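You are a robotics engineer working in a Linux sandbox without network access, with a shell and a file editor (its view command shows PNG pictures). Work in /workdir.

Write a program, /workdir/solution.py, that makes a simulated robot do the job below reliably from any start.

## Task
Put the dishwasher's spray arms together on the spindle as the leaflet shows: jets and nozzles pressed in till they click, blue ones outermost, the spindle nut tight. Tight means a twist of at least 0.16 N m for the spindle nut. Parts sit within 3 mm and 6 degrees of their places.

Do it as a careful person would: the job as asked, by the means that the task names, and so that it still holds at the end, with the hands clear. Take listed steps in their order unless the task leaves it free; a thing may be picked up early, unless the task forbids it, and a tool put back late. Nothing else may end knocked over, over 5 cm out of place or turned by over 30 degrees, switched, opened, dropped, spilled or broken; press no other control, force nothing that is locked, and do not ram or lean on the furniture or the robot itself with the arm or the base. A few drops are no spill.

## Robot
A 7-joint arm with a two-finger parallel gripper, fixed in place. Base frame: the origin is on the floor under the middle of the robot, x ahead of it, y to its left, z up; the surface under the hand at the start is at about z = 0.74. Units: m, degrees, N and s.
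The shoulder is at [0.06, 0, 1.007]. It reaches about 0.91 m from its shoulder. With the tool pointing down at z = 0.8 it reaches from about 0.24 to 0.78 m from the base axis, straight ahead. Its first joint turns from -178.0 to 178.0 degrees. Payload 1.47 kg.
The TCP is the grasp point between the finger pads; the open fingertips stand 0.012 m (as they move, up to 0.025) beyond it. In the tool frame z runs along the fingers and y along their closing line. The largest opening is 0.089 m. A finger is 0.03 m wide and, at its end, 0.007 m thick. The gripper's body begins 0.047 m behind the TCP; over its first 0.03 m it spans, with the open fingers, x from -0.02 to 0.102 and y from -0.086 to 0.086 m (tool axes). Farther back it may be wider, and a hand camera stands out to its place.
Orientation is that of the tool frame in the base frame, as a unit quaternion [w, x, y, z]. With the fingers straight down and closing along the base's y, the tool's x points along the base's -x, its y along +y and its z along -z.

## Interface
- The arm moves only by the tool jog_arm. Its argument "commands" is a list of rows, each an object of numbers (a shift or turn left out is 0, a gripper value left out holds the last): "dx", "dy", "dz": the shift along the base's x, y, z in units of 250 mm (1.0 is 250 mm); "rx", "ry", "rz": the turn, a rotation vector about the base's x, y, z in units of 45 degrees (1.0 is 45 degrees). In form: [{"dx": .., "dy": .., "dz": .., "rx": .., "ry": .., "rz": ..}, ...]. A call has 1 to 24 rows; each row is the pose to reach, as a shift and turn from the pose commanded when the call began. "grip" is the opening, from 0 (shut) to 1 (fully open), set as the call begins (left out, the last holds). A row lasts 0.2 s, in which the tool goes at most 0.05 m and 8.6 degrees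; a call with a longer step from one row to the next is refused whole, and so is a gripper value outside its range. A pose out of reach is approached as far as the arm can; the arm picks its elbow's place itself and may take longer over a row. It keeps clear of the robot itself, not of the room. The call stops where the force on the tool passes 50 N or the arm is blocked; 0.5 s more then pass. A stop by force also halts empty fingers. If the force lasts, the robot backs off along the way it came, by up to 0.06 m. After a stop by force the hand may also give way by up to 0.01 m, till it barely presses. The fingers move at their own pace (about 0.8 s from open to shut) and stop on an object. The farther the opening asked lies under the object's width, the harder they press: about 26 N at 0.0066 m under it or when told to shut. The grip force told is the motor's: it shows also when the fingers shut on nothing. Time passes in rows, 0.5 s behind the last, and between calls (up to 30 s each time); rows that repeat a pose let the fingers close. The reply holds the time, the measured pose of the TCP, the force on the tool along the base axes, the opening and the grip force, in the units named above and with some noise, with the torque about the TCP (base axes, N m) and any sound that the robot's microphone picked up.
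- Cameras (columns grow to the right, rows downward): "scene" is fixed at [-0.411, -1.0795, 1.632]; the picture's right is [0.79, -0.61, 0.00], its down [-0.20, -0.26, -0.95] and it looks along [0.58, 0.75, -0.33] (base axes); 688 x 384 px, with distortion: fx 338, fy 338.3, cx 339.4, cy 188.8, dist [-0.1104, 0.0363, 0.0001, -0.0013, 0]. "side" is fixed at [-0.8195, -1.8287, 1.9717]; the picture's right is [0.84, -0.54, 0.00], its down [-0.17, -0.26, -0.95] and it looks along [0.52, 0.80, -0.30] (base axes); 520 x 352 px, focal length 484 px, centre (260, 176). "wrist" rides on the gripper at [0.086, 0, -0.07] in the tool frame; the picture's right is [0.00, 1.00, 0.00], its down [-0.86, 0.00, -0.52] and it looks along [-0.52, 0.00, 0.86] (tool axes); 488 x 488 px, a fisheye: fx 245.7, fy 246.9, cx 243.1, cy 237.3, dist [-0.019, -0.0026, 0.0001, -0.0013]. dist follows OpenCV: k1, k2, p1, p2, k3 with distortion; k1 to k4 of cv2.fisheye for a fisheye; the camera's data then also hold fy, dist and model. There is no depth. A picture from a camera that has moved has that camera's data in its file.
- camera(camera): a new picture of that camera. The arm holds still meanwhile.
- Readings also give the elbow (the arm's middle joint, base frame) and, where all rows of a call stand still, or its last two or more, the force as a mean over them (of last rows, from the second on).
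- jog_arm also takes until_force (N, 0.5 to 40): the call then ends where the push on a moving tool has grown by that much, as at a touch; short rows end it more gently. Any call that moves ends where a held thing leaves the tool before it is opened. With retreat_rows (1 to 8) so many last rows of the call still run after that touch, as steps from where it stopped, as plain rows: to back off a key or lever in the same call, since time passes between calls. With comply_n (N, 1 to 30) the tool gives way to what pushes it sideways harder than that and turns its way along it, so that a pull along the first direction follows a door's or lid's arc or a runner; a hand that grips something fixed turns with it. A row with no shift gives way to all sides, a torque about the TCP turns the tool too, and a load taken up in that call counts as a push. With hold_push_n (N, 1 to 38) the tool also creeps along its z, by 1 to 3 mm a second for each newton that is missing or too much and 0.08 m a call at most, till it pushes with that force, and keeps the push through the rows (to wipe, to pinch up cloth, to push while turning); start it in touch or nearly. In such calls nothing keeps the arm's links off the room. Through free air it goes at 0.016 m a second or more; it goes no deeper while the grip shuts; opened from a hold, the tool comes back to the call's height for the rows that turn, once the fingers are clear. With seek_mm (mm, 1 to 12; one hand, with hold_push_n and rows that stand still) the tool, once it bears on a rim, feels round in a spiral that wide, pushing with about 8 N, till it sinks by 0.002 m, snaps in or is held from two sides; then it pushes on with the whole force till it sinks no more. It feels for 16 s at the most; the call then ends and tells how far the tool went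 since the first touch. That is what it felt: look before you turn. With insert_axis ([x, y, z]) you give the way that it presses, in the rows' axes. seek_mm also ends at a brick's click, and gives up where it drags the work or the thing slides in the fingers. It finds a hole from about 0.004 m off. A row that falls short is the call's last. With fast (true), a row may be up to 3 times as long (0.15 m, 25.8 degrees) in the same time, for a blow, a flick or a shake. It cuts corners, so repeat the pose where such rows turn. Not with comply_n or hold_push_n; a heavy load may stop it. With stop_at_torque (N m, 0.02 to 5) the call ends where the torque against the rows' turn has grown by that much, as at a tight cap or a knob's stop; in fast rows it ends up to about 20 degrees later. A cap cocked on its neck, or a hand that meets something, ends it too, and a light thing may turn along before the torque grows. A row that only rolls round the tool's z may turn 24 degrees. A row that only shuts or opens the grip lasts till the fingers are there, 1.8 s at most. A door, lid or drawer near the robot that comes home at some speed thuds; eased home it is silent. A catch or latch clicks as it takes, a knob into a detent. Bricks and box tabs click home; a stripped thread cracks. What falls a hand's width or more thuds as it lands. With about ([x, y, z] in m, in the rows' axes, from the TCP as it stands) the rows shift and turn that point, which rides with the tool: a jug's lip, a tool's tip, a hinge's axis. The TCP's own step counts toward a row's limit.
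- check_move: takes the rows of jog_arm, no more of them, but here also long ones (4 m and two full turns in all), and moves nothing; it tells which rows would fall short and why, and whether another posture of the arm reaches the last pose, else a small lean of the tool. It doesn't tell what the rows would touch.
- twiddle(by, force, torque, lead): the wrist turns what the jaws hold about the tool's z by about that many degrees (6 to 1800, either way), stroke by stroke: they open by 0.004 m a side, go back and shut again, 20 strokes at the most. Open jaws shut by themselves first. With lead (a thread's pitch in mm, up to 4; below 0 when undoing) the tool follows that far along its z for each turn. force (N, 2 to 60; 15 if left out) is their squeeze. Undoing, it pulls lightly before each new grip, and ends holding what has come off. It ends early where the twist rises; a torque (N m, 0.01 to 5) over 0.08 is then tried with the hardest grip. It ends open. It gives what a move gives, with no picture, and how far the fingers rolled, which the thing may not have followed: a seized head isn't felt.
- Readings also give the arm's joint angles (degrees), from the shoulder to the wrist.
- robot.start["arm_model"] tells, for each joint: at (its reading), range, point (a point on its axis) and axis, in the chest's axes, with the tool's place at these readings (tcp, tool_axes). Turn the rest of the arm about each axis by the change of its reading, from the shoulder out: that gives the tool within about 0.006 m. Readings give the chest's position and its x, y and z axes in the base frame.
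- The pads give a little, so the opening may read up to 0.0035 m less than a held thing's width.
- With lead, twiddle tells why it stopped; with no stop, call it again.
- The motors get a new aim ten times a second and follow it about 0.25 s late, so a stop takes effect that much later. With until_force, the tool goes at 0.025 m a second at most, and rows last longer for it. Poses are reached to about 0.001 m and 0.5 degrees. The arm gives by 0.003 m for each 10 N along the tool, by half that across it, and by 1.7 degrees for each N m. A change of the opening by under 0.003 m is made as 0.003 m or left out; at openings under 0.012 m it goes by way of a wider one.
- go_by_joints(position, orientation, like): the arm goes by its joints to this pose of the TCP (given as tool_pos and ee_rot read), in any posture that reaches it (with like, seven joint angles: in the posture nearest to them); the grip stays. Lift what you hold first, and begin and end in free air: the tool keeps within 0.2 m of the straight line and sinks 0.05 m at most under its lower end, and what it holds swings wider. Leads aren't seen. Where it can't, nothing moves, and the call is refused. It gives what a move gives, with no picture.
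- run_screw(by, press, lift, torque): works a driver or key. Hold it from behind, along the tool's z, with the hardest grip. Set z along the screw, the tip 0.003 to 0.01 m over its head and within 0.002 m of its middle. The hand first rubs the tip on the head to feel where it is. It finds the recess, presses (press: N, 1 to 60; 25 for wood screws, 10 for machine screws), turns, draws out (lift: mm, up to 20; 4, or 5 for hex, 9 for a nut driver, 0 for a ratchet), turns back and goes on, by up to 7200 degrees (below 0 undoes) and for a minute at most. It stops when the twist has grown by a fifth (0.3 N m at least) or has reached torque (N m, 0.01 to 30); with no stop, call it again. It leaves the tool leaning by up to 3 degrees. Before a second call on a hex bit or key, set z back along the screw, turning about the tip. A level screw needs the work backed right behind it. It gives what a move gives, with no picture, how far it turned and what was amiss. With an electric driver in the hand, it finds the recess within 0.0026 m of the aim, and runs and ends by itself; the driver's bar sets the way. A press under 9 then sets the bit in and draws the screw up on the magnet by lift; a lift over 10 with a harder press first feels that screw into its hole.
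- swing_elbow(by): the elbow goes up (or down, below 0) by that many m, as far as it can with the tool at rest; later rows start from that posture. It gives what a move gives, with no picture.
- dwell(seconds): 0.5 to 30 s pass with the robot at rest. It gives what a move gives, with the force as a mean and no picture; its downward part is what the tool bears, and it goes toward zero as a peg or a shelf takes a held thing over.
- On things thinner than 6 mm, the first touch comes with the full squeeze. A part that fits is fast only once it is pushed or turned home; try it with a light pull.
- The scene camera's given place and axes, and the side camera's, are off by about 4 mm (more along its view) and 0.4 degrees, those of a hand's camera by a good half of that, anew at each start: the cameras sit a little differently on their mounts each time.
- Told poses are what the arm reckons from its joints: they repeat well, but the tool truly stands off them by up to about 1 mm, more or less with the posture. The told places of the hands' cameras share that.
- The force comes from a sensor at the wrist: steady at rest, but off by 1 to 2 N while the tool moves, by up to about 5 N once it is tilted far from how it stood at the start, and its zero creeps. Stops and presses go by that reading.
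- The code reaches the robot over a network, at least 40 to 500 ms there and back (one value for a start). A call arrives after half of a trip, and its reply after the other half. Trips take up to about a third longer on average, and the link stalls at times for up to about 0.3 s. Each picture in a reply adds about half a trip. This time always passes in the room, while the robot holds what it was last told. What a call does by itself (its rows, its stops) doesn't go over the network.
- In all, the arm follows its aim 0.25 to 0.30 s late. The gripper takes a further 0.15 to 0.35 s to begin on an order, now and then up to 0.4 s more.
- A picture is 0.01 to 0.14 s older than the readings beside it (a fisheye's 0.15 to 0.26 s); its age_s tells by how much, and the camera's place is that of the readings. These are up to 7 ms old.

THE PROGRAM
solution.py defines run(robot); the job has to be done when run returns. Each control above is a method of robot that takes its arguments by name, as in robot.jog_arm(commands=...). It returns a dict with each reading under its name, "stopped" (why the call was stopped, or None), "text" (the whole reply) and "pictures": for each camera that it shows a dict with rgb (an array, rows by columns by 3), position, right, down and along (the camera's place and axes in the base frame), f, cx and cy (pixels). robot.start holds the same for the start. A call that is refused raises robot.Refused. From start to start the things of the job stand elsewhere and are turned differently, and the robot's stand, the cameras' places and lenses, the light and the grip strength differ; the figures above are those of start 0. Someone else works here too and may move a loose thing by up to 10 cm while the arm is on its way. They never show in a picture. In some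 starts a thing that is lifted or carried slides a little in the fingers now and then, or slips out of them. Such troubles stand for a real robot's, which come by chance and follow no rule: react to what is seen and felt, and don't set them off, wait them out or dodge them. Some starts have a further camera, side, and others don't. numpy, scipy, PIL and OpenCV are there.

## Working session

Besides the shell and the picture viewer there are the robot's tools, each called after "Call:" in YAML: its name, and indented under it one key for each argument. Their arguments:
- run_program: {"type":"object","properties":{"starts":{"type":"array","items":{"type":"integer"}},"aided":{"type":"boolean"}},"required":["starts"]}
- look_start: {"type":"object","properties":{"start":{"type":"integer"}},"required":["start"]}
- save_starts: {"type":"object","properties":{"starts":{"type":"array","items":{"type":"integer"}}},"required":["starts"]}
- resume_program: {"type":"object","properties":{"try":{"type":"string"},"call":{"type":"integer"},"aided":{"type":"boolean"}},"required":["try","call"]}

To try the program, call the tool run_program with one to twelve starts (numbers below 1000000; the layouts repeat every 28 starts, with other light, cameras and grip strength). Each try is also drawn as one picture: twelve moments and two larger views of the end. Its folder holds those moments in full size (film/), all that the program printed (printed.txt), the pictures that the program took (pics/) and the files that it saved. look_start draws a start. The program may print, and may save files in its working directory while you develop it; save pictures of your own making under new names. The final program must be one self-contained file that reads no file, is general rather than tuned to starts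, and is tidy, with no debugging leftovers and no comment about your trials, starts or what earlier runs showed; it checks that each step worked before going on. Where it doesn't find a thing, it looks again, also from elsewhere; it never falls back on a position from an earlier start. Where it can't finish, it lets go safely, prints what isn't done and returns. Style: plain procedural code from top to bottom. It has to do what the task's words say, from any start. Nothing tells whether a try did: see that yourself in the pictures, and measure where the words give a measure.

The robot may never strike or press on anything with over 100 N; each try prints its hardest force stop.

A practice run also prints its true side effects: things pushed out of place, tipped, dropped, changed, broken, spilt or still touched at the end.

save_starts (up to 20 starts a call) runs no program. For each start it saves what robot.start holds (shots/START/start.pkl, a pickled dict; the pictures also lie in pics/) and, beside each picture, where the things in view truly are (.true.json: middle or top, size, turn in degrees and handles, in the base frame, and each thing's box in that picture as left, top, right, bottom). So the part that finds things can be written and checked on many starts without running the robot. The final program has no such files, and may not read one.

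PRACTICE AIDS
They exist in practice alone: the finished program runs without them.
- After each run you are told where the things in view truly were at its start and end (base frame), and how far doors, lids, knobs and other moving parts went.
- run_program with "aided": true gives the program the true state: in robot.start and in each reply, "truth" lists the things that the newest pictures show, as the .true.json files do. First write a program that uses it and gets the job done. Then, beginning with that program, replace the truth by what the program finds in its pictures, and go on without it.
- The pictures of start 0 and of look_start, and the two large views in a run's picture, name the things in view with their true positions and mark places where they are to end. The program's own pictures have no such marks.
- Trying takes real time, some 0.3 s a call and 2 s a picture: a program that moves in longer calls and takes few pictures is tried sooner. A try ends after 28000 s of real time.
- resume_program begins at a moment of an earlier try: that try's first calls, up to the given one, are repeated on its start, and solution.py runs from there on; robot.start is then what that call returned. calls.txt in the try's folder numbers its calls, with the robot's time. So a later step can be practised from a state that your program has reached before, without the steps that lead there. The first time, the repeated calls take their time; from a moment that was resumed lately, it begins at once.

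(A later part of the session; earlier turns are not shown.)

Call:
run_program:
  starts: [1008,1009,1010,1012,1013,1014,1016,1017,1019,1021,1022,1031]

```text
start 1008: the program ran to its end; ended at 1142 s after 546 calls; force stops 0; side effects: none; picture: runs/039_start1008/film.png
truly, at the start (base frame, m): bearing ring middle [0.459, -0.454, 0.745], turned 16.0 degrees; wide wash arm middle [0.519, -0.226, 0.752], turned -89.0 degrees; spacer sleeve middle [0.407, -0.228, 0.752], turned 156.0 degrees; narrow rinse arm middle [0.717, -0.284, 0.749], turned -93.0 degrees; blue drive jet middle [0.664, -0.11, 0.749], turned -27.0 degrees; grey wash jet middle [0.583, -0.058, 0.749], turned -177.0 degrees; grey wash jet middle [0.664, 0.171, 0.749], turned 47.0 degrees; grey wash jet middle [0.445, 0.002, 0.749], turned 37.0 degrees; blue drive jet middle [0.775, -0.266, 0.749], turned -157.0 degrees; brass rinse nozzle middle [0.623, -0.298, 0.747], turned -172.0 degrees; brass rinse nozzle middle [0.591, 0.185, 0.747], turned -63.0 degrees; brass rinse nozzle middle [0.578, -0.003, 0.747], turned 42.0 degrees; spindle nut middle [0.631, -0.366, 0.749], turned 73.0 degrees
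truly, at the end (base frame, m): bearing ring middle [0.651, -0.205, 0.78], turned 44.0 degrees; wide wash arm middle [0.65, -0.205, 0.797], turned -90.0 degrees; spacer sleeve middle [0.65, -0.205, 0.821], turned 169.0 degrees; narrow rinse arm middle [0.65, -0.205, 0.842], turned -119.0 degrees; blue drive jet middle [0.651, -0.055, 0.805], turned 164.0 degrees; grey wash jet middle [0.651, -0.105, 0.805], turned -180.0 degrees; grey wash jet middle [0.651, -0.155, 0.805], turned 179.0 degrees; grey wash jet middle [0.649, -0.305, 0.805], turned -121.0 degrees; blue drive jet middle [0.649, -0.355, 0.805], turned -103.0 degrees; brass rinse nozzle middle [0.621, -0.257, 0.849], turned 153.0 degrees; brass rinse nozzle middle [0.589, -0.314, 0.849], turned -86.0 degrees; brass rinse nozzle middle [0.711, -0.095, 0.849], turned 98.0 degrees; brass rinse nozzle middle [0.68, -0.152, 0.849], turned 137.0 degrees; spindle nut middle [0.65, -0.205, 0.861], turned 102.0 degrees; red knob middle [0.55, 0.285, 0.754], turned -90.0 degrees
grey jet: the grey jet is no longer where it was

start 1009: the program ran to its end; ended at 934 s after 424 calls; force stops 0; side effects: none; picture: runs/039_start1009/film.png
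truly, at the start (base frame, m): bearing ring middle [0.615, -0.239, 0.745], turned 102.0 degrees; wide wash arm middle [0.554, -0.107, 0.752], turned -90.0 degrees; spacer sleeve middle [0.451, -0.312, 0.752], turned 120.0 degrees; narrow rinse arm middle [0.744, -0.064, 0.749], turned -91.0 degrees; blue drive jet middle [0.702, 0.237, 0.749], turned 64.0 degrees; grey wash jet middle [0.423, -0.158, 0.749], turned 38.0 degrees; grey wash jet middle [0.444, 0.153, 0.749], turned 21.0 degrees; grey wash jet middle [0.719, -0.115, 0.749], turned -14.0 degrees; grey wash jet middle [0.634, -0.027, 0.749], turned -162.0 degrees; blue drive jet middle [0.474, -0.127, 0.749], turned -88.0 degrees; brass rinse nozzle middle [0.7, 0.288, 0.747], turned 13.0 degrees; brass rinse nozzle middle [0.503, 0.078, 0.747], turned -175.0 degrees; brass rinse nozzle middle [0.632, 0.032, 0.747], turned 59.0 degrees; brass rinse nozzle middle [0.426, 0.074, 0.747], turned -83.0 degrees; spindle nut middle [0.727, -0.35, 0.749], turned 41.0 degrees
truly, at the end (base frame, m): bearing ring middle [0.65, -0.106, 0.78], turned 139.0 degrees; wide wash arm middle [0.65, -0.105, 0.797], turned -90.0 degrees; spacer sleeve middle [0.65, -0.105, 0.821], turned 156.0 degrees; narrow rinse arm middle [0.65, -0.105, 0.842], turned -120.0 degrees; blue drive jet middle [0.649, -0.255, 0.805], turned -126.0 degrees; grey wash jet middle [0.65, -0.205, 0.805], turned 177.0 degrees; grey wash jet middle [0.651, -0.005, 0.805], turned -47.0 degrees; grey wash jet middle [0.651, -0.055, 0.805], turned -152.0 degrees; blue drive jet middle [0.652, 0.045, 0.805], turned -177.0 degrees; brass rinse nozzle middle [0.588, -0.213, 0.849], turned -108.0 degrees; brass rinse nozzle middle [0.68, -0.053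, 0.849], turned 146.0 degrees; brass rinse nozzle middle [0.62, -0.157, 0.849], turned 152.0 degrees; brass rinse nozzle middle [0.712, 0.004, 0.849], turned 105.0 degrees; spindle nut middle [0.65, -0.105, 0.861], turned 62.0 degrees

start 1010: the program ran to its end; ended at 1032 s after 441 calls; force stops 0; side effects: none; picture: runs/039_start1010/film.png
truly, at the start (base frame, m): bearing ring middle [0.609, -0.318, 0.745], turned 7.0 degrees; wide wash arm middle [0.525, -0.176, 0.752], turned 93.0 degrees; spacer sleeve middle [0.575, -0.412, 0.752], turned 128.0 degrees; narrow rinse arm middle [0.777, -0.149, 0.749], turned -85.0 degrees; blue drive jet middle [0.33, -0.102, 0.749], turned 102.0 degrees; grey wash jet middle [0.407, -0.008, 0.749], turned 81.0 degrees; grey wash jet middle [0.401, -0.073, 0.749], turned -145.0 degrees; grey wash jet middle [0.463, 0.067, 0.749], turned 47.0 degrees; grey wash jet middle [0.674, 0.188, 0.749], turned -139.0 degrees; brass rinse nozzle middle [0.615, -0.072, 0.747], turned -145.0 degrees; brass rinse nozzle middle [0.626, -0.123, 0.747], turned -1.0 degrees; spindle nut middle [0.752, -0.412, 0.749], turned -150.0 degrees; red knob middle [0.55, 0.285, 0.754], turned -90.0 degrees; lock collar middle [0.55, 0.365, 0.749], turned -90.0 degrees; portion ring middle [0.64, 0.285, 0.746], turned -90.0 degrees
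truly, at the end (base frame, m): bearing ring middle [0.651, -0.205, 0.78], turned 35.0 degrees; wide wash arm middle [0.65, -0.205, 0.797], turned 91.0 degrees; spacer sleeve middle [0.651, -0.205, 0.821], turned 157.0 degrees; narrow rinse arm middle [0.65, -0.204, 0.842], turned -120.0 degrees; blue drive jet middle [0.648, -0.055, 0.805], turned 160.0 degrees; grey wash jet middle [0.649, -0.105, 0.805], turned -160.0 degrees; grey wash jet middle [0.65, -0.155, 0.805], turned -179.0 degrees; grey wash jet middle [0.651, -0.305, 0.805], turned 172.0 degrees; blue drive jet middle [0.652, -0.355, 0.805], turned -170.0 degrees; brass rinse nozzle middle [0.713, -0.096, 0.849], turned 75.0 degrees; brass rinse nozzle middle [0.62, -0.256, 0.849], turned 140.0 degrees; brass rinse nozzle middle [0.68, -0.153, 0.849], turned 126.0 degrees; brass rinse nozzle middle [0.587, -0.313, 0.849], turned -88.0 degrees; spindle nut middle [0.65, -0.205, 0.861], turned 163.0 degrees; red knob middle [0.55, 0.285, 0.754], turned -90.0 degrees

start 1012: the program ran to its end; ended at 969 s after 452 calls; force stops 0; side effects: none; picture: runs/039_start1012/film.png
truly, at the start (base frame, m): bearing ring middle [0.795, -0.243, 0.745], turned -60.0 degrees; wide wash arm middle [0.517, -0.001, 0.752], turned 0.0 degrees; spacer sleeve middle [0.71, 0.095, 0.752], turned -91.0 degrees; narrow rinse arm middle [0.764, 0.04, 0.749], turned 85.0 degrees; blue drive jet middle [0.505, 0.178, 0.749], turned 15.0 degrees; grey wash jet middle [0.626, 0.437, 0.749], turned 61.0 degrees; grey wash jet middle [0.523, 0.122, 0.749], turned 96.0 degrees; grey wash jet middle [0.568, 0.068, 0.749], turned 171.0 degrees; grey wash jet middle [0.583, 0.197, 0.749], turned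 -8.0 degrees; blue drive jet middle [0.699, 0.201, 0.749], turned -12.0 degrees; brass rinse nozzle middle [0.487, 0.237, 0.747], turned -84.0 degrees; brass rinse nozzle middle [0.648, 0.22, 0.747], turned 61.0 degrees; brass rinse nozzle middle [0.571, 0.135, 0.747], turned 99.0 degrees; spindle nut middle [0.615, -0.125, 0.749], turned 105.0 degrees
truly, at the end (base frame, m): bearing ring middle [0.65, 0.094, 0.78], turned -8.0 degrees; wide wash arm middle [0.651, 0.095, 0.797], turned -92.0 degrees; spacer sleeve middle [0.651, 0.095, 0.821], turned -99.0 degrees; narrow rinse arm middle [0.65, 0.096, 0.842], turned 60.0 degrees; blue drive jet middle [0.655, 0.245, 0.805], turned -177.0 degrees; grey wash jet middle [0.648, -0.005, 0.805], turned 178.0 degrees; grey wash jet middle [0.652, 0.145, 0.805], turned 175.0 degrees; grey wash jet middle [0.649, 0.045, 0.805], turned 168.0 degrees; grey wash jet middle [0.653, 0.195, 0.805], turned 180.0 degrees; blue drive jet middle [0.646, -0.055, 0.805], turned -111.0 degrees; brass rinse nozzle middle [0.621, 0.043, 0.849], turned 126.0 degrees; brass rinse nozzle middle [0.68, 0.148, 0.849], turned -175.0 degrees; brass rinse nozzle middle [0.712, 0.204, 0.849], turned -176.0 degrees; brass rinse nozzle middle [0.588, -0.013, 0.849], turned -56.0 degrees; spindle nut middle [0.65, 0.095, 0.861], turned 129.0 degrees

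start 1013: the program ran to its end; ended at 1242 s after 569 calls; force stops 0; side effects: none; picture: runs/039_start1013/film.png
truly, at the start (base frame, m): bearing ring middle [0.551, -0.264, 0.745], turned -126.0 degrees; wide wash arm middle [0.487, -0.146, 0.752], turned -14.0 degrees; spacer sleeve middle [0.4, -0.255, 0.752], turned -4.0 degrees; narrow rinse arm middle [0.749, -0.173, 0.749], turned 82.0 degrees; grey wash jet middle [0.549, -0.014, 0.749], turned 168.0 degrees; grey wash jet middle [0.576, 0.036, 0.749], turned -2.0 degrees; grey wash jet middle [0.794, 0.258, 0.749], turned 3.0 degrees; brass rinse nozzle middle [0.464, 0.169, 0.747], turned 154.0 degrees; brass rinse nozzle middle [0.599, 0.097, 0.747], turned 37.0 degrees; spindle nut middle [0.662, -0.296, 0.749], turned 178.0 degrees
truly, at the end (base frame, m): bearing ring middle [0.651, -0.105, 0.78], turned -93.0 degrees; wide wash arm middle [0.65, -0.105, 0.797], turned 90.0 degrees; spacer sleeve middle [0.65, -0.105, 0.821], turned 14.0 degrees; narrow rinse arm middle [0.65, -0.105, 0.842], turned 60.0 degrees; blue drive jet middle [0.65, 0.045, 0.805], turned -143.0 degrees; grey wash jet middle [0.65, -0.005, 0.805], turned 180.0 degrees; grey wash jet middle [0.65, -0.205, 0.805], turned -140.0 degrees; grey wash jet middle [0.65, -0.055, 0.805], turned -149.0 degrees; blue drive jet middle [0.65, -0.255, 0.805], turned -93.0 degrees; brass rinse nozzle middle [0.68, -0.053, 0.849], turned 145.0 degrees; brass rinse nozzle middle [0.712, 0.004, 0.849], turned -172.0 degrees; brass rinse nozzle middle [0.621, -0.157, 0.849], turned 84.0 degrees; brass rinse nozzle middle [0.588, -0.214, 0.849], turned -76.0 degrees; spindle nut middle [0.65, -0.105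, 0.861], turned -160.0 degrees
wide arm: stopped in row 2: the held thing left the tool; the commanded pose is now the measured one
nozzle: the nozzle has shifted in the fingers

start 1014: the program ran to its end; ended at 1033 s after 508 calls; force stops 0; side effects: none; picture: runs/039_start1014/film.png
truly, at the start (base frame, m): bearing ring middle [0.792, -0.043, 0.745], turned -18.0 degrees; wide wash arm middle [0.415, 0.111, 0.752], turned -112.0 degrees; spacer sleeve middle [0.683, -0.027, 0.752], turned 166.0 degrees; narrow rinse arm middle [0.728, 0.17, 0.749], turned -90.0 degrees; blue drive jet middle [0.425, 0.318, 0.749], turned 106.0 degrees; grey wash jet middle [0.628, 0.549, 0.749], turned 168.0 degrees; grey wash jet middle [0.371, 0.445, 0.749], turned -178.0 degrees; grey wash jet middle [0.568, 0.17, 0.749], turned 136.0 degrees; grey wash jet middle [0.645, 0.305, 0.749], turned -177.0 degrees; blue drive jet middle [0.507, 0.515, 0.749], turned -112.0 degrees; brass rinse nozzle middle [0.572, 0.371, 0.747], turned 97.0 degrees; brass rinse nozzle middle [0.548, 0.263, 0.747], turned -164.0 degrees; brass rinse nozzle middle [0.613, 0.384, 0.747], turned 87.0 degrees; brass rinse nozzle middle [0.567, 0.557, 0.747], turned -50.0 degrees; spindle nut middle [0.578, 0.098, 0.749], turned 126.0 degrees
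truly, at the end (base frame, m): bearing ring middle [0.651, 0.195, 0.78], turned 58.0 degrees; wide wash arm middle [0.65, 0.195, 0.797], turned 89.0 degrees; narrow rinse arm middle [0.65, 0.194, 0.842], turned -120.0 degrees; blue drive jet middle [0.652, 0.345, 0.805], turned 158.0 degrees; grey wash jet middle [0.649, 0.095, 0.805], turned 154.0 degrees; grey wash jet middle [0.651, 0.245, 0.805], turned 153.0 degrees; grey wash jet middle [0.649, 0.145, 0.805], turned 162.0 degrees; grey wash jet middle [0.652, 0.295, 0.805], turned 180.0 degrees; blue drive jet middle [0.648, 0.045, 0.805], turned 170.0 degrees; brass rinse nozzle middle [0.62, 0.142, 0.849], turned 126.0 degrees; brass rinse nozzle middle [0.587, 0.086, 0.849], turned -62.0 degrees; brass rinse nozzle middle [0.68, 0.246, 0.849], turned 126.0 degrees; brass rinse nozzle middle [0.712, 0.302, 0.849], turned 170.0 degrees; spindle nut middle [0.65, 0.195, 0.861], turned 146.0 degrees
wide arm: the wide arm is no longer where it was

start 1016: the program ran to its end; ended at 1172 s after 483 calls; force stops 0; side effects: none; picture: runs/039_start1016/film.png
truly, at the start (base frame, m): bearing ring middle [0.67, -0.242, 0.745], turned -67.0 degrees; wide wash arm middle [0.446, 0.014, 0.752], turned 81.0 degrees; spacer sleeve middle [0.544, -0.006, 0.752], turned -76.0 degrees; narrow rinse arm middle [0.694, 0.014, 0.749], turned 80.0 degrees; blue drive jet middle [0.628, 0.213, 0.749], turned 144.0 degrees; grey wash jet middle [0.444, 0.325, 0.749], turned -135.0 degrees; grey wash jet middle [0.574, 0.154, 0.749], turned -6.0 degrees; grey wash jet middle [0.527, 0.133, 0.749], turned -170.0 degrees; blue drive jet middle [0.545, 0.249, 0.749], turned -5.0 degrees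; brass rinse nozzle middle [0.454, 0.25, 0.747], turned 41.0 degrees; brass rinse nozzle middle [0.506, 0.513, 0.747], turned -43.0 degrees; brass rinse nozzle middle [0.569, 0.088, 0.747], turned -36.0 degrees; spindle nut middle [0.579, -0.081, 0.749], turned 24.0 degrees
truly, at the end (base frame, m): bearing ring middle [0.651, 0.095, 0.78], turned -18.0 degrees; wide wash arm middle [0.65, 0.095, 0.797], turned 90.0 degrees; spacer sleeve middle [0.65, 0.095, 0.821], turned -79.0 degrees; narrow rinse arm middle [0.65, 0.095, 0.842], turned 60.0 degrees; blue drive jet middle [0.651, 0.245, 0.805], turned 5.0 degrees; grey wash jet middle [0.65, 0.045, 0.805], turned 169.0 degrees; grey wash jet middle [0.65, -0.005, 0.805], turned 164.0 degrees; grey wash jet middle [0.65, 0.145, 0.805], turned 146.0 degrees; grey wash jet middle [0.651, 0.195, 0.805], turned -122.0 degrees; blue drive jet middle [0.65, -0.055, 0.805], turned -138.0 degrees; brass rinse nozzle middle [0.68, 0.147, 0.849], turned 159.0 degrees; brass rinse nozzle middle [0.62, 0.043, 0.849], turned 155.0 degrees; brass rinse nozzle middle [0.712, 0.204, 0.849], turned 165.0 degrees; brass rinse nozzle middle [0.588, -0.014, 0.849], turned -100.0 degrees; spindle nut middle [0.65, 0.095, 0.861], turned 65.0 degrees
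wide arm: the blue jet is no longer where it was

start 1017: the program ran to its end; ended at 949 s after 454 calls; force stops 0; side effects: none; picture: runs/039_start1017/film.png
truly, at the start (base frame, m): bearing ring middle [0.615, -0.245, 0.745], turned -171.0 degrees; wide wash arm middle [0.52, -0.249, 0.752], turned -94.0 degrees; spacer sleeve middle [0.577, -0.482, 0.752], turned 136.0 degrees; narrow rinse arm middle [0.728, -0.167, 0.749], turned -111.0 degrees; blue drive jet middle [0.769, 0.059, 0.749], turned 64.0 degrees; grey wash jet middle [0.414, 0.11, 0.749], turned 29.0 degrees; grey wash jet middle [0.409, 0.038, 0.749], turned 51.0 degrees; grey wash jet middle [0.594, -0.015, 0.749], turned -99.0 degrees; blue drive jet middle [0.662, 0.317, 0.749], turned -141.0 degrees; brass rinse nozzle middle [0.692, 0.257, 0.747], turned 175.0 degrees; brass rinse nozzle middle [0.661, 0.021, 0.747], turned 152.0 degrees; brass rinse nozzle middle [0.576, 0.058, 0.747], turned 16.0 degrees; spindle nut middle [0.66, -0.405, 0.749], turned 13.0 degrees
truly, at the end (base frame, m): bearing ring middle [0.65, -0.105, 0.78], turned -115.0 degrees; wide wash arm middle [0.65, -0.105, 0.797], turned -90.0 degrees; spacer sleeve middle [0.651, -0.105, 0.821], turned 171.0 degrees; narrow rinse arm middle [0.65, -0.104, 0.842], turned -119.0 degrees; blue drive jet middle [0.65, -0.255, 0.805], turned 163.0 degrees; grey wash jet middle [0.65, -0.205, 0.805], turned -165.0 degrees; grey wash jet middle [0.65, -0.005, 0.805], turned -165.0 degrees; grey wash jet middle [0.65, -0.055, 0.805], turned -158.0 degrees; blue drive jet middle [0.65, 0.045, 0.805], turned -161.0 degrees; brass rinse nozzle middle [0.589, -0.214, 0.849], turned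 -132.0 degrees; brass rinse nozzle middle [0.711, 0.005, 0.849], turned 102.0 degrees; brass rinse nozzle middle [0.68, -0.052, 0.849], turned 178.0 degrees; brass rinse nozzle middle [0.621, -0.157, 0.849], turned 121.0 degrees; spindle nut middle [0.65, -0.105, 0.861], turned 49.0 degrees

start 1019: the program ran to its end; ended at 987 s after 456 calls; force stops 0; side effects: none; picture: runs/039_start1019/film.png
truly, at the start (base frame, m): bearing ring middle [0.643, -0.282, 0.745], turned 67.0 degrees; wide wash arm middle [0.535, -0.005, 0.752], turned -90.0 degrees; spacer sleeve middle [0.693, -0.126, 0.752], turned 47.0 degrees; narrow rinse arm middle [0.747, -0.018, 0.749], turned -88.0 degrees; blue drive jet middle [0.65, 0.235, 0.758], turned -127.0 degrees; grey wash jet middle [0.806, 0.326, 0.749], turned -113.0 degrees; grey wash jet middle [0.455, 0.005, 0.749], turned -51.0 degrees; grey wash jet middle [0.585, 0.144, 0.749], turned -165.0 degrees; grey wash jet middle [0.476, 0.222, 0.749], turned 153.0 degrees; blue drive jet middle [0.678, 0.165, 0.749], turned 91.0 degrees; brass rinse nozzle middle [0.436, 0.353, 0.747], turned 109.0 degrees; brass rinse nozzle middle [0.614, 0.091, 0.747], turned -84.0 degrees; brass rinse nozzle middle [0.518, 0.33, 0.747], turned -163.0 degrees; brass rinse nozzle middle [0.659, 0.103, 0.747], turned 153.0 degrees; spindle nut middle [0.364, -0.163, 0.749], turned -113.0 degrees
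truly, at the end (base frame, m): bearing ring middle [0.651, -0.005, 0.78], turned 113.0 degrees; wide wash arm middle [0.65, -0.005, 0.797], turned -90.0 degrees; spacer sleeve middle [0.65, -0.005, 0.821], turned 62.0 degrees; narrow rinse arm middle [0.65, -0.005, 0.842], turned -119.0 degrees; blue drive jet middle [0.65, 0.145, 0.805], turned -114.0 degrees; grey wash jet middle [0.65, -0.105, 0.805], turned -144.0 degrees; grey wash jet middle [0.65, -0.055, 0.805], turned 160.0 degrees; grey wash jet middle [0.65, 0.095, 0.805], turned -158.0 degrees; grey wash jet middle [0.65, 0.045, 0.805], turned -158.0 degrees; blue drive jet middle [0.65, -0.155, 0.805], turned -87.0 degrees; brass rinse nozzle middle [0.68, 0.048, 0.849], turned 138.0 degrees; brass rinse nozzle middle [0.621, -0.057, 0.849], turned 105.0 degrees; brass rinse nozzle middle [0.589, -0.114, 0.849], turned -102.0 degrees; brass rinse nozzle middle [0.711, 0.104, 0.849], turned 144.0 degrees; spindle nut middle [0.65, -0.005, 0.861], turned -78.0 degrees

start 1021: the program ran to its end; ended at 1299 s after 585 calls; force stops 0; side effects: none; picture: runs/039_start1021/film.png
truly, at the start (base frame, m): bearing ring middle [0.495, -0.356, 0.745], turned 117.0 degrees; wide wash arm middle [0.557, -0.124, 0.752], turned -95.0 degrees; spacer sleeve middle [0.645, -0.217, 0.752], turned 161.0 degrees; narrow rinse arm middle [0.776, -0.099, 0.749], turned -87.0 degrees; blue drive jet middle [0.626, -0.055, 0.749], turned -12.0 degrees; grey wash jet middle [0.557, 0.105, 0.749], turned 148.0 degrees; grey wash jet middle [0.43, -0.122, 0.749], turned -88.0 degrees; grey wash jet middle [0.448, -0.002, 0.749], turned -86.0 degrees; grey wash jet middle [0.468, 0.147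, 0.749], turned -38.0 degrees; blue drive jet middle [0.628, 0.235, 0.749], turned -91.0 degrees; brass rinse nozzle middle [0.471, 0.258, 0.747], turned -149.0 degrees; spindle nut middle [0.688, -0.312, 0.749], turned 69.0 degrees
truly, at the end (base frame, m): bearing ring middle [0.651, -0.105, 0.78], turned 154.0 degrees; wide wash arm middle [0.65, -0.105, 0.797], turned -90.0 degrees; spacer sleeve middle [0.65, -0.105, 0.821], turned -180.0 degrees; narrow rinse arm middle [0.65, -0.105, 0.842], turned -119.0 degrees; blue drive jet middle [0.649, 0.045, 0.805], turned -134.0 degrees; grey wash jet middle [0.65, -0.005, 0.805], turned -178.0 degrees; grey wash jet middle [0.651, -0.205, 0.805], turned -152.0 degrees; grey wash jet middle [0.65, -0.055, 0.805], turned 168.0 degrees; blue drive jet middle [0.651, -0.255, 0.805], turned -174.0 degrees; brass rinse nozzle middle [0.679, -0.052, 0.849], turned 146.0 degrees; brass rinse nozzle middle [0.711, 0.005, 0.849], turned 99.0 degrees; brass rinse nozzle middle [0.621, -0.157, 0.849], turned 125.0 degrees; brass rinse nozzle middle [0.589, -0.214, 0.849], turned -140.0 degrees; spindle nut middle [0.65, -0.105, 0.861], turned 169.0 degrees
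wide arm: stopped in row 2: the held thing left the tool; the commanded pose is now the measured one
nozzle: the nozzle cannot be brought to its place in this grasp

start 1022: the program ran to its end; ended at 937 s after 441 calls; force stops 0; side effects: none; picture: runs/039_start1022/film.png
truly, at the start (base frame, m): bearing ring middle [0.718, -0.196, 0.745], turned -137.0 degrees; wide wash arm middle [0.461, -0.262, 0.752], turned -97.0 degrees; spacer sleeve middle [0.628, -0.255, 0.752], turned -60.0 degrees; narrow rinse arm middle [0.81, -0.105, 0.749], turned -90.0 degrees; blue drive jet middle [0.611, 0.299, 0.749], turned 14.0 degrees; grey wash jet middle [0.794, 0.246, 0.749], turned 104.0 degrees; grey wash jet middle [0.603, -0.012, 0.749], turned -14.0 degrees; grey wash jet middle [0.663, 0.061, 0.749], turned 43.0 degrees; grey wash jet middle [0.564, 0.154, 0.749], turned 76.0 degrees; blue drive jet middle [0.511, 0.035, 0.749], turned -175.0 degrees; brass rinse nozzle middle [0.564, 0.018, 0.747], turned -161.0 degrees; brass rinse nozzle middle [0.673, -0.009, 0.747], turned 57.0 degrees; brass rinse nozzle middle [0.524, 0.196, 0.747], turned -154.0 degrees; spindle nut middle [0.625, -0.36, 0.749], turned -1.0 degrees; red knob middle [0.6, 0.385, 0.754], turned -90.0 degrees; lock collar middle [0.6, 0.465, 0.749], turned -90.0 degrees
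truly, at the end (base frame, m): bearing ring middle [0.7, -0.105, 0.78], turned -100.0 degrees; wide wash arm middle [0.7, -0.105, 0.797], turned -90.0 degrees; spacer sleeve middle [0.7, -0.105, 0.821], turned -129.0 degrees; narrow rinse arm middle [0.7, -0.104, 0.842], turned -119.0 degrees; blue drive jet middle [0.701, -0.255, 0.805], turned -169.0 degrees; grey wash jet middle [0.701, -0.205, 0.805], turned 167.0 degrees; grey wash jet middle [0.7, -0.005, 0.805], turned -180.0 degrees; grey wash jet middle [0.7, -0.055, 0.805], turned 169.0 degrees; blue drive jet middle [0.7, 0.045, 0.805], turned 168.0 degrees; brass rinse nozzle middle [0.671, -0.157, 0.849], turned 121.0 degrees; brass rinse nozzle middle [0.639, -0.213, 0.849], turned -138.0 degrees; brass rinse nozzle middle [0.73, -0.052, 0.849], turned 144.0 degrees; brass rinse nozzle middle [0.762, 0.005, 0.849], turned 140.0 degrees; spindle nut middle [0.7, -0.105, 0.861], turned 25.0 degrees

start 1031: the program ran to its end; ended at 1009 s after 408 calls; force stops 0; side effects: none; picture: runs/039_start1031/film.png
truly, at the start (base frame, m): bearing ring middle [0.646, -0.311, 0.745], turned -175.0 degrees; wide wash arm middle [0.433, 0.105, 0.752], turned 3.0 degrees; spacer sleeve middle [0.607, -0.251, 0.752], turned 14.0 degrees; narrow rinse arm middle [0.745, -0.106, 0.749], turned 103.0 degrees; blue drive jet middle [0.593, 0.345, 0.749], turned 175.0 degrees; grey wash jet middle [0.593, -0.115, 0.749], turned 91.0 degrees; grey wash jet middle [0.69, 0.297, 0.749], turned 7.0 degrees; grey wash jet middle [0.432, 0.164, 0.749], turned 67.0 degrees; grey wash jet middle [0.542, 0.306, 0.749], turned -111.0 degrees; blue drive jet middle [0.754, 0.124, 0.749],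 turned 62.0 degrees; brass rinse nozzle middle [0.709, 0.355, 0.747], turned -69.0 degrees; brass rinse nozzle middle [0.453, 0.212, 0.747], turned -168.0 degrees; brass rinse nozzle middle [0.594, 0.028, 0.747], turned -118.0 degrees; spindle nut middle [0.634, -0.373, 0.749], turned -138.0 degrees
truly, at the end (base frame, m): bearing ring middle [0.651, -0.055, 0.78], turned -134.0 degrees; wide wash arm middle [0.65, -0.055, 0.797], turned -91.0 degrees; spacer sleeve middle [0.65, -0.055, 0.821], turned 38.0 degrees; narrow rinse arm middle [0.65, -0.055, 0.842], turned 60.0 degrees; blue drive jet middle [0.653, 0.095, 0.805], turned 172.0 degrees; grey wash jet middle [0.649, -0.155, 0.805], turned -162.0 degrees; grey wash jet middle [0.651, -0.005, 0.805], turned -166.0 degrees; grey wash jet middle [0.652, 0.045, 0.805], turned 169.0 degrees; blue drive jet middle [0.648, -0.205, 0.805], turned 178.0 degrees; brass rinse nozzle middle [0.681, -0.003, 0.849], turned 149.0 degrees; brass rinse nozzle middle [0.713, 0.053, 0.849], turned 117.0 degrees; brass rinse nozzle middle [0.62, -0.106, 0.849], turned 126.0 degrees; brass rinse nozzle middle [0.587, -0.162, 0.849], turned -30.0 degrees; spindle nut middle [0.65, -0.055, 0.861], turned -112.0 degrees
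```

```bash
cd /workdir; for d in runs/039_start*; do echo "$d snaps $(grep -c 'heard.*snap' $d/log.txt) pops $(grep -c 'heard.*pop' $d/log.txt) thuds $(grep -c 'heard.*thud' $d/log.txt) cracks $(grep -c 'crack' $d/log.txt) $(grep "'by': 1260" $d/log.txt | tail -1 | sed 's/.*w[0-9.]* //' | cut -c1-150) $(grep 'nut height' $d/log.txt | tail -1)"; done; for s in 1013 1021; do echo == $s; grep -n "PRINT\|TAKE" runs/039_start$s/log.txt | cut -c1-150 | grep -B1 -A2 PRINT; done
```

```text
runs/039_start1008 snaps 10 pops 0 thuds 0 cracks 0 the twist at the wrist rose to the torque asked for ['fingers rolled: 133.0', 'strokes: 3']     nut height 0.65 [  0.1   -0.43 110.48]
runs/039_start1009 snaps 10 pops 0 thuds 0 cracks 0 the twist at the wrist rose to the torque asked for ['fingers rolled: 131.0', 'strokes: 3']     nut height 0.57 [ -0.3   -0.45 111.69]
runs/039_start1010 snaps 10 pops 0 thuds 0 cracks 0 the twist at the wrist rose to the torque asked for ['fingers rolled: 84.0', 'strokes: 3']     nut height 0.63 [ -0.16  -0.15 110.91]
runs/039_start1012 snaps 10 pops 0 thuds 0 cracks 0 the twist at the wrist rose to the torque asked for ['fingers rolled: 132.0', 'strokes: 3']     nut height 0.66 [ -0.45  -0.46 111.17]
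runs/039_start1013 snaps 10 pops 0 thuds 0 cracks 0 the twist at the wrist rose to the torque asked for ['fingers rolled: 132.0', 'strokes: 4']     nut height 0.70 [ -0.89  -0.68 111.7 ]
runs/039_start1014 snaps 10 pops 0 thuds 0 cracks 0 the twist at the wrist rose to the torque asked for ['fingers rolled: 183.0', 'strokes: 4']     nut height 0.65 [ -0.17   0.43 109.07]
runs/039_start1016 snaps 10 pops 0 thuds 0 cracks 0 the twist at the wrist rose to the torque asked for ['fingers rolled: 133.0', 'strokes: 3']     nut height 0.66 [ -0.94  -0.31 111.54]
runs/039_start1017 snaps 10 pops 0 thuds 0 cracks 0 the twist at the wrist rose to the torque asked for ['fingers rolled: 109.0', 'strokes: 3']     nut height 0.58 [ -1.06  -0.08 110.37]
runs/039_start1019 snaps 10 pops 0 thuds 0 cracks 0 the twist at the wrist rose to the torque asked for ['fingers rolled: 134.0', 'strokes: 3']     nut height 0.64 [ -0.77   0.24 110.58]
runs/039_start1021 snaps 10 pops 0 thuds 0 cracks 0 the twist at the wrist rose to the torque asked for ['fingers rolled: 259.0', 'strokes: 4']     nut height 0.70 [ -0.89  -0.9  111.32]
runs/039_start1022 snaps 10 pops 0 thuds 0 cracks 0 the twist at the wrist rose to the torque asked for ['fingers rolled: 133.0', 'strokes: 3']     nut height 0.53 [ -0.62  -0.11 111.5 ]
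runs/039_start1031 snaps 10 pops 0 thuds 0 cracks 0 the twist at the wrist rose to the torque asked for ['fingers rolled: 133.0', 'strokes: 3']     nut height 0.53 [ -0.11  -0.   110.79]
== 1013
144:    TAKE wide arm [ 488.73 -145.28  740.52] axis [0. 0. 1.] tool [-0.39  0.19 -0.9 ] total 3.20 False
157:    PRINT wide arm: stopped in row 2: the held thing left the tool; the commanded pose is now the measured one
194:    TAKE wide arm [ 489.09 -142.81  740.27] axis [0. 0. 1.] tool [-0.6   0.14 -0.79] total 2.24 False
219:    TAKE grey jet [499.11  58.18 748.9 ] axis [-0.5  -0.87 -0.03] tool [-0. -0. -1.] total 2.25 False
--
583:    TAKE nozzle [436.25  99.14 747.43] axis [-0.53 -0.85  0.  ] tool [-0. -0. -1.] total 0.97 False
635:    PRINT nozzle: the nozzle has shifted in the fingers
674:    TAKE nozzle [456.51 118.29 747.5 ] axis [ 0.19 -0.98  0.01] tool [ 0. -0. -1.] total 0.75 False
711:    TAKE nozzle [648.15 219.25 747.55] axis [ 0.95  0.3  -0.03] tool [-0.  0. -1.] total 3.42 False
== 1021
158:    TAKE wide arm [ 559.37 -123.54  739.85] axis [0. 0. 1.] tool [-0.04 -0.42 -0.91] total 0.57 False
170:    PRINT wide arm: stopped in row 2: the held thing left the tool; the commanded pose is now the measured one
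208:    TAKE wide arm [ 560.61 -123.15  739.71] axis [0. 0. 1.] tool [-0.04 -0.42 -0.91] total 0.57 False
235:    TAKE grey jet [469.34 146.98 748.9 ] axis [-0.78  0.62 -0.01] tool [-0.  0. -1.] total 2.40 False
--
610:    TAKE nozzle [751.97 277.83 747.58] axis [-0.47 -0.88  0.01] tool [ 0.04  0.08 -1.  ] total 4.60 False
661:    PRINT nozzle: the nozzle cannot be brought to its place in this grasp
700:    TAKE nozzle [463.28 132.11 747.42] axis [ 0.03 -1.    0.01] tool [ 0. -0. -1.] total 0.85 False
737:    TAKE nozzle [808.93 222.01 747.7 ] axis [ 0.33  0.94 -0.01] tool [ 0.4  -0.14 -0.91] total 1.26 False
```

View /workdir/runs/039_start1013/film.png

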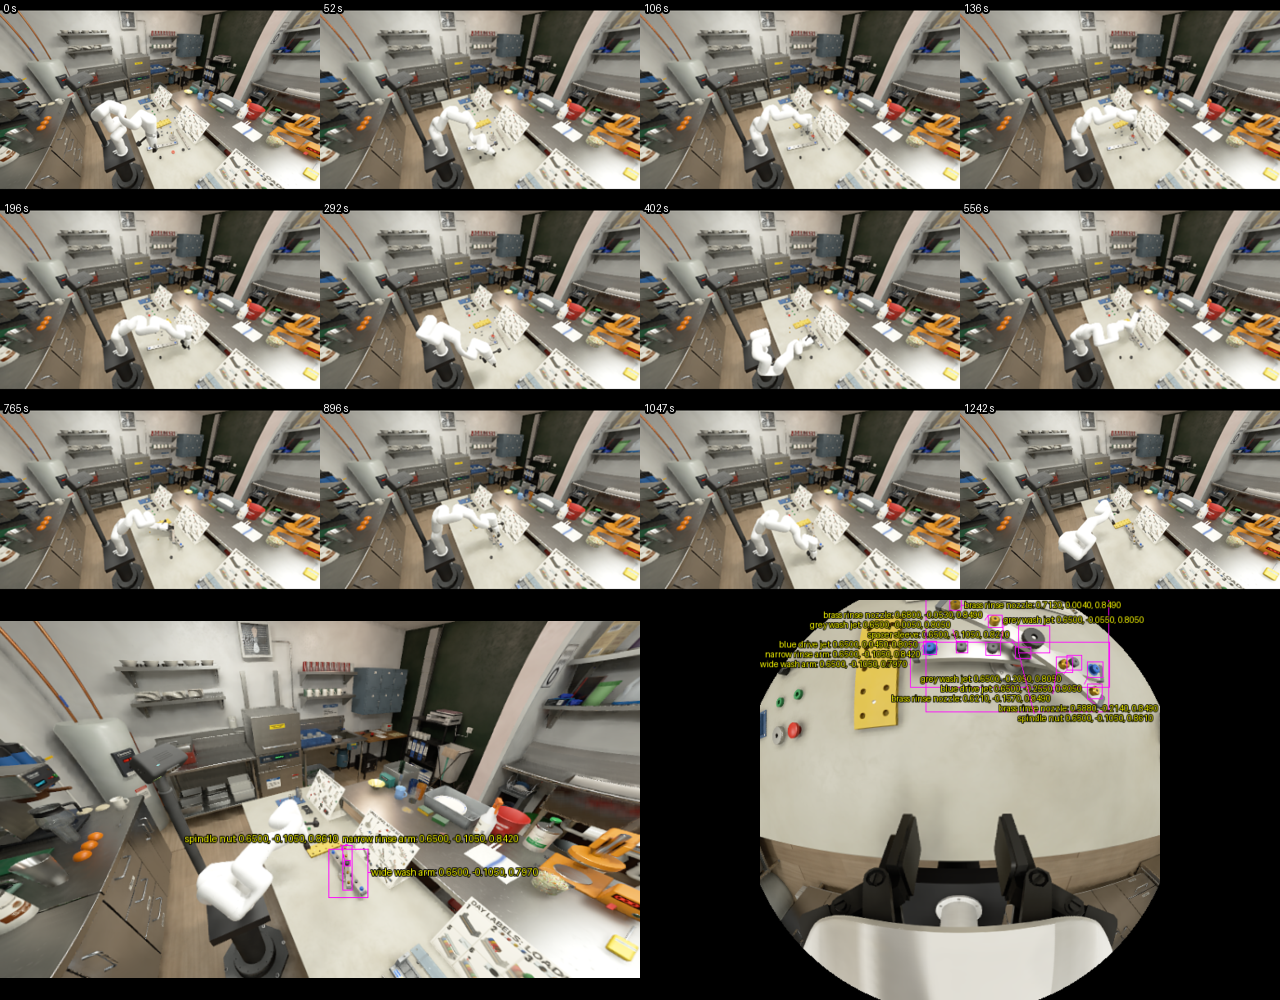

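```bash
cd /workdir && cat build.py && python3 build.py && python3 -m py_compile solution.py && wc -l solution.py && (python3 -m pyflakes solution.py || echo nopyflakes) && grep -n "note(\|show(\|overview\|check_held\|open(\|pickle\|truth" solution.py
```

```text
import glob,sys,re
src=''.join(open(f).read() for f in sorted(glob.glob('/workdir/src/[a-z]_*.py'))).rstrip()+'\n'
if __name__=='__main__':
    if len(sys.argv)==1: src=re.sub(r'^ +(note|show)\(.*\n','',src,flags=re.M)
    open('/workdir/solution.py','w').write(src+''.join('\n'+open(f).read() for f in sys.argv[1:]))
1851 solution.py
nopyflakes
python3.13: No module named pyflakes
```

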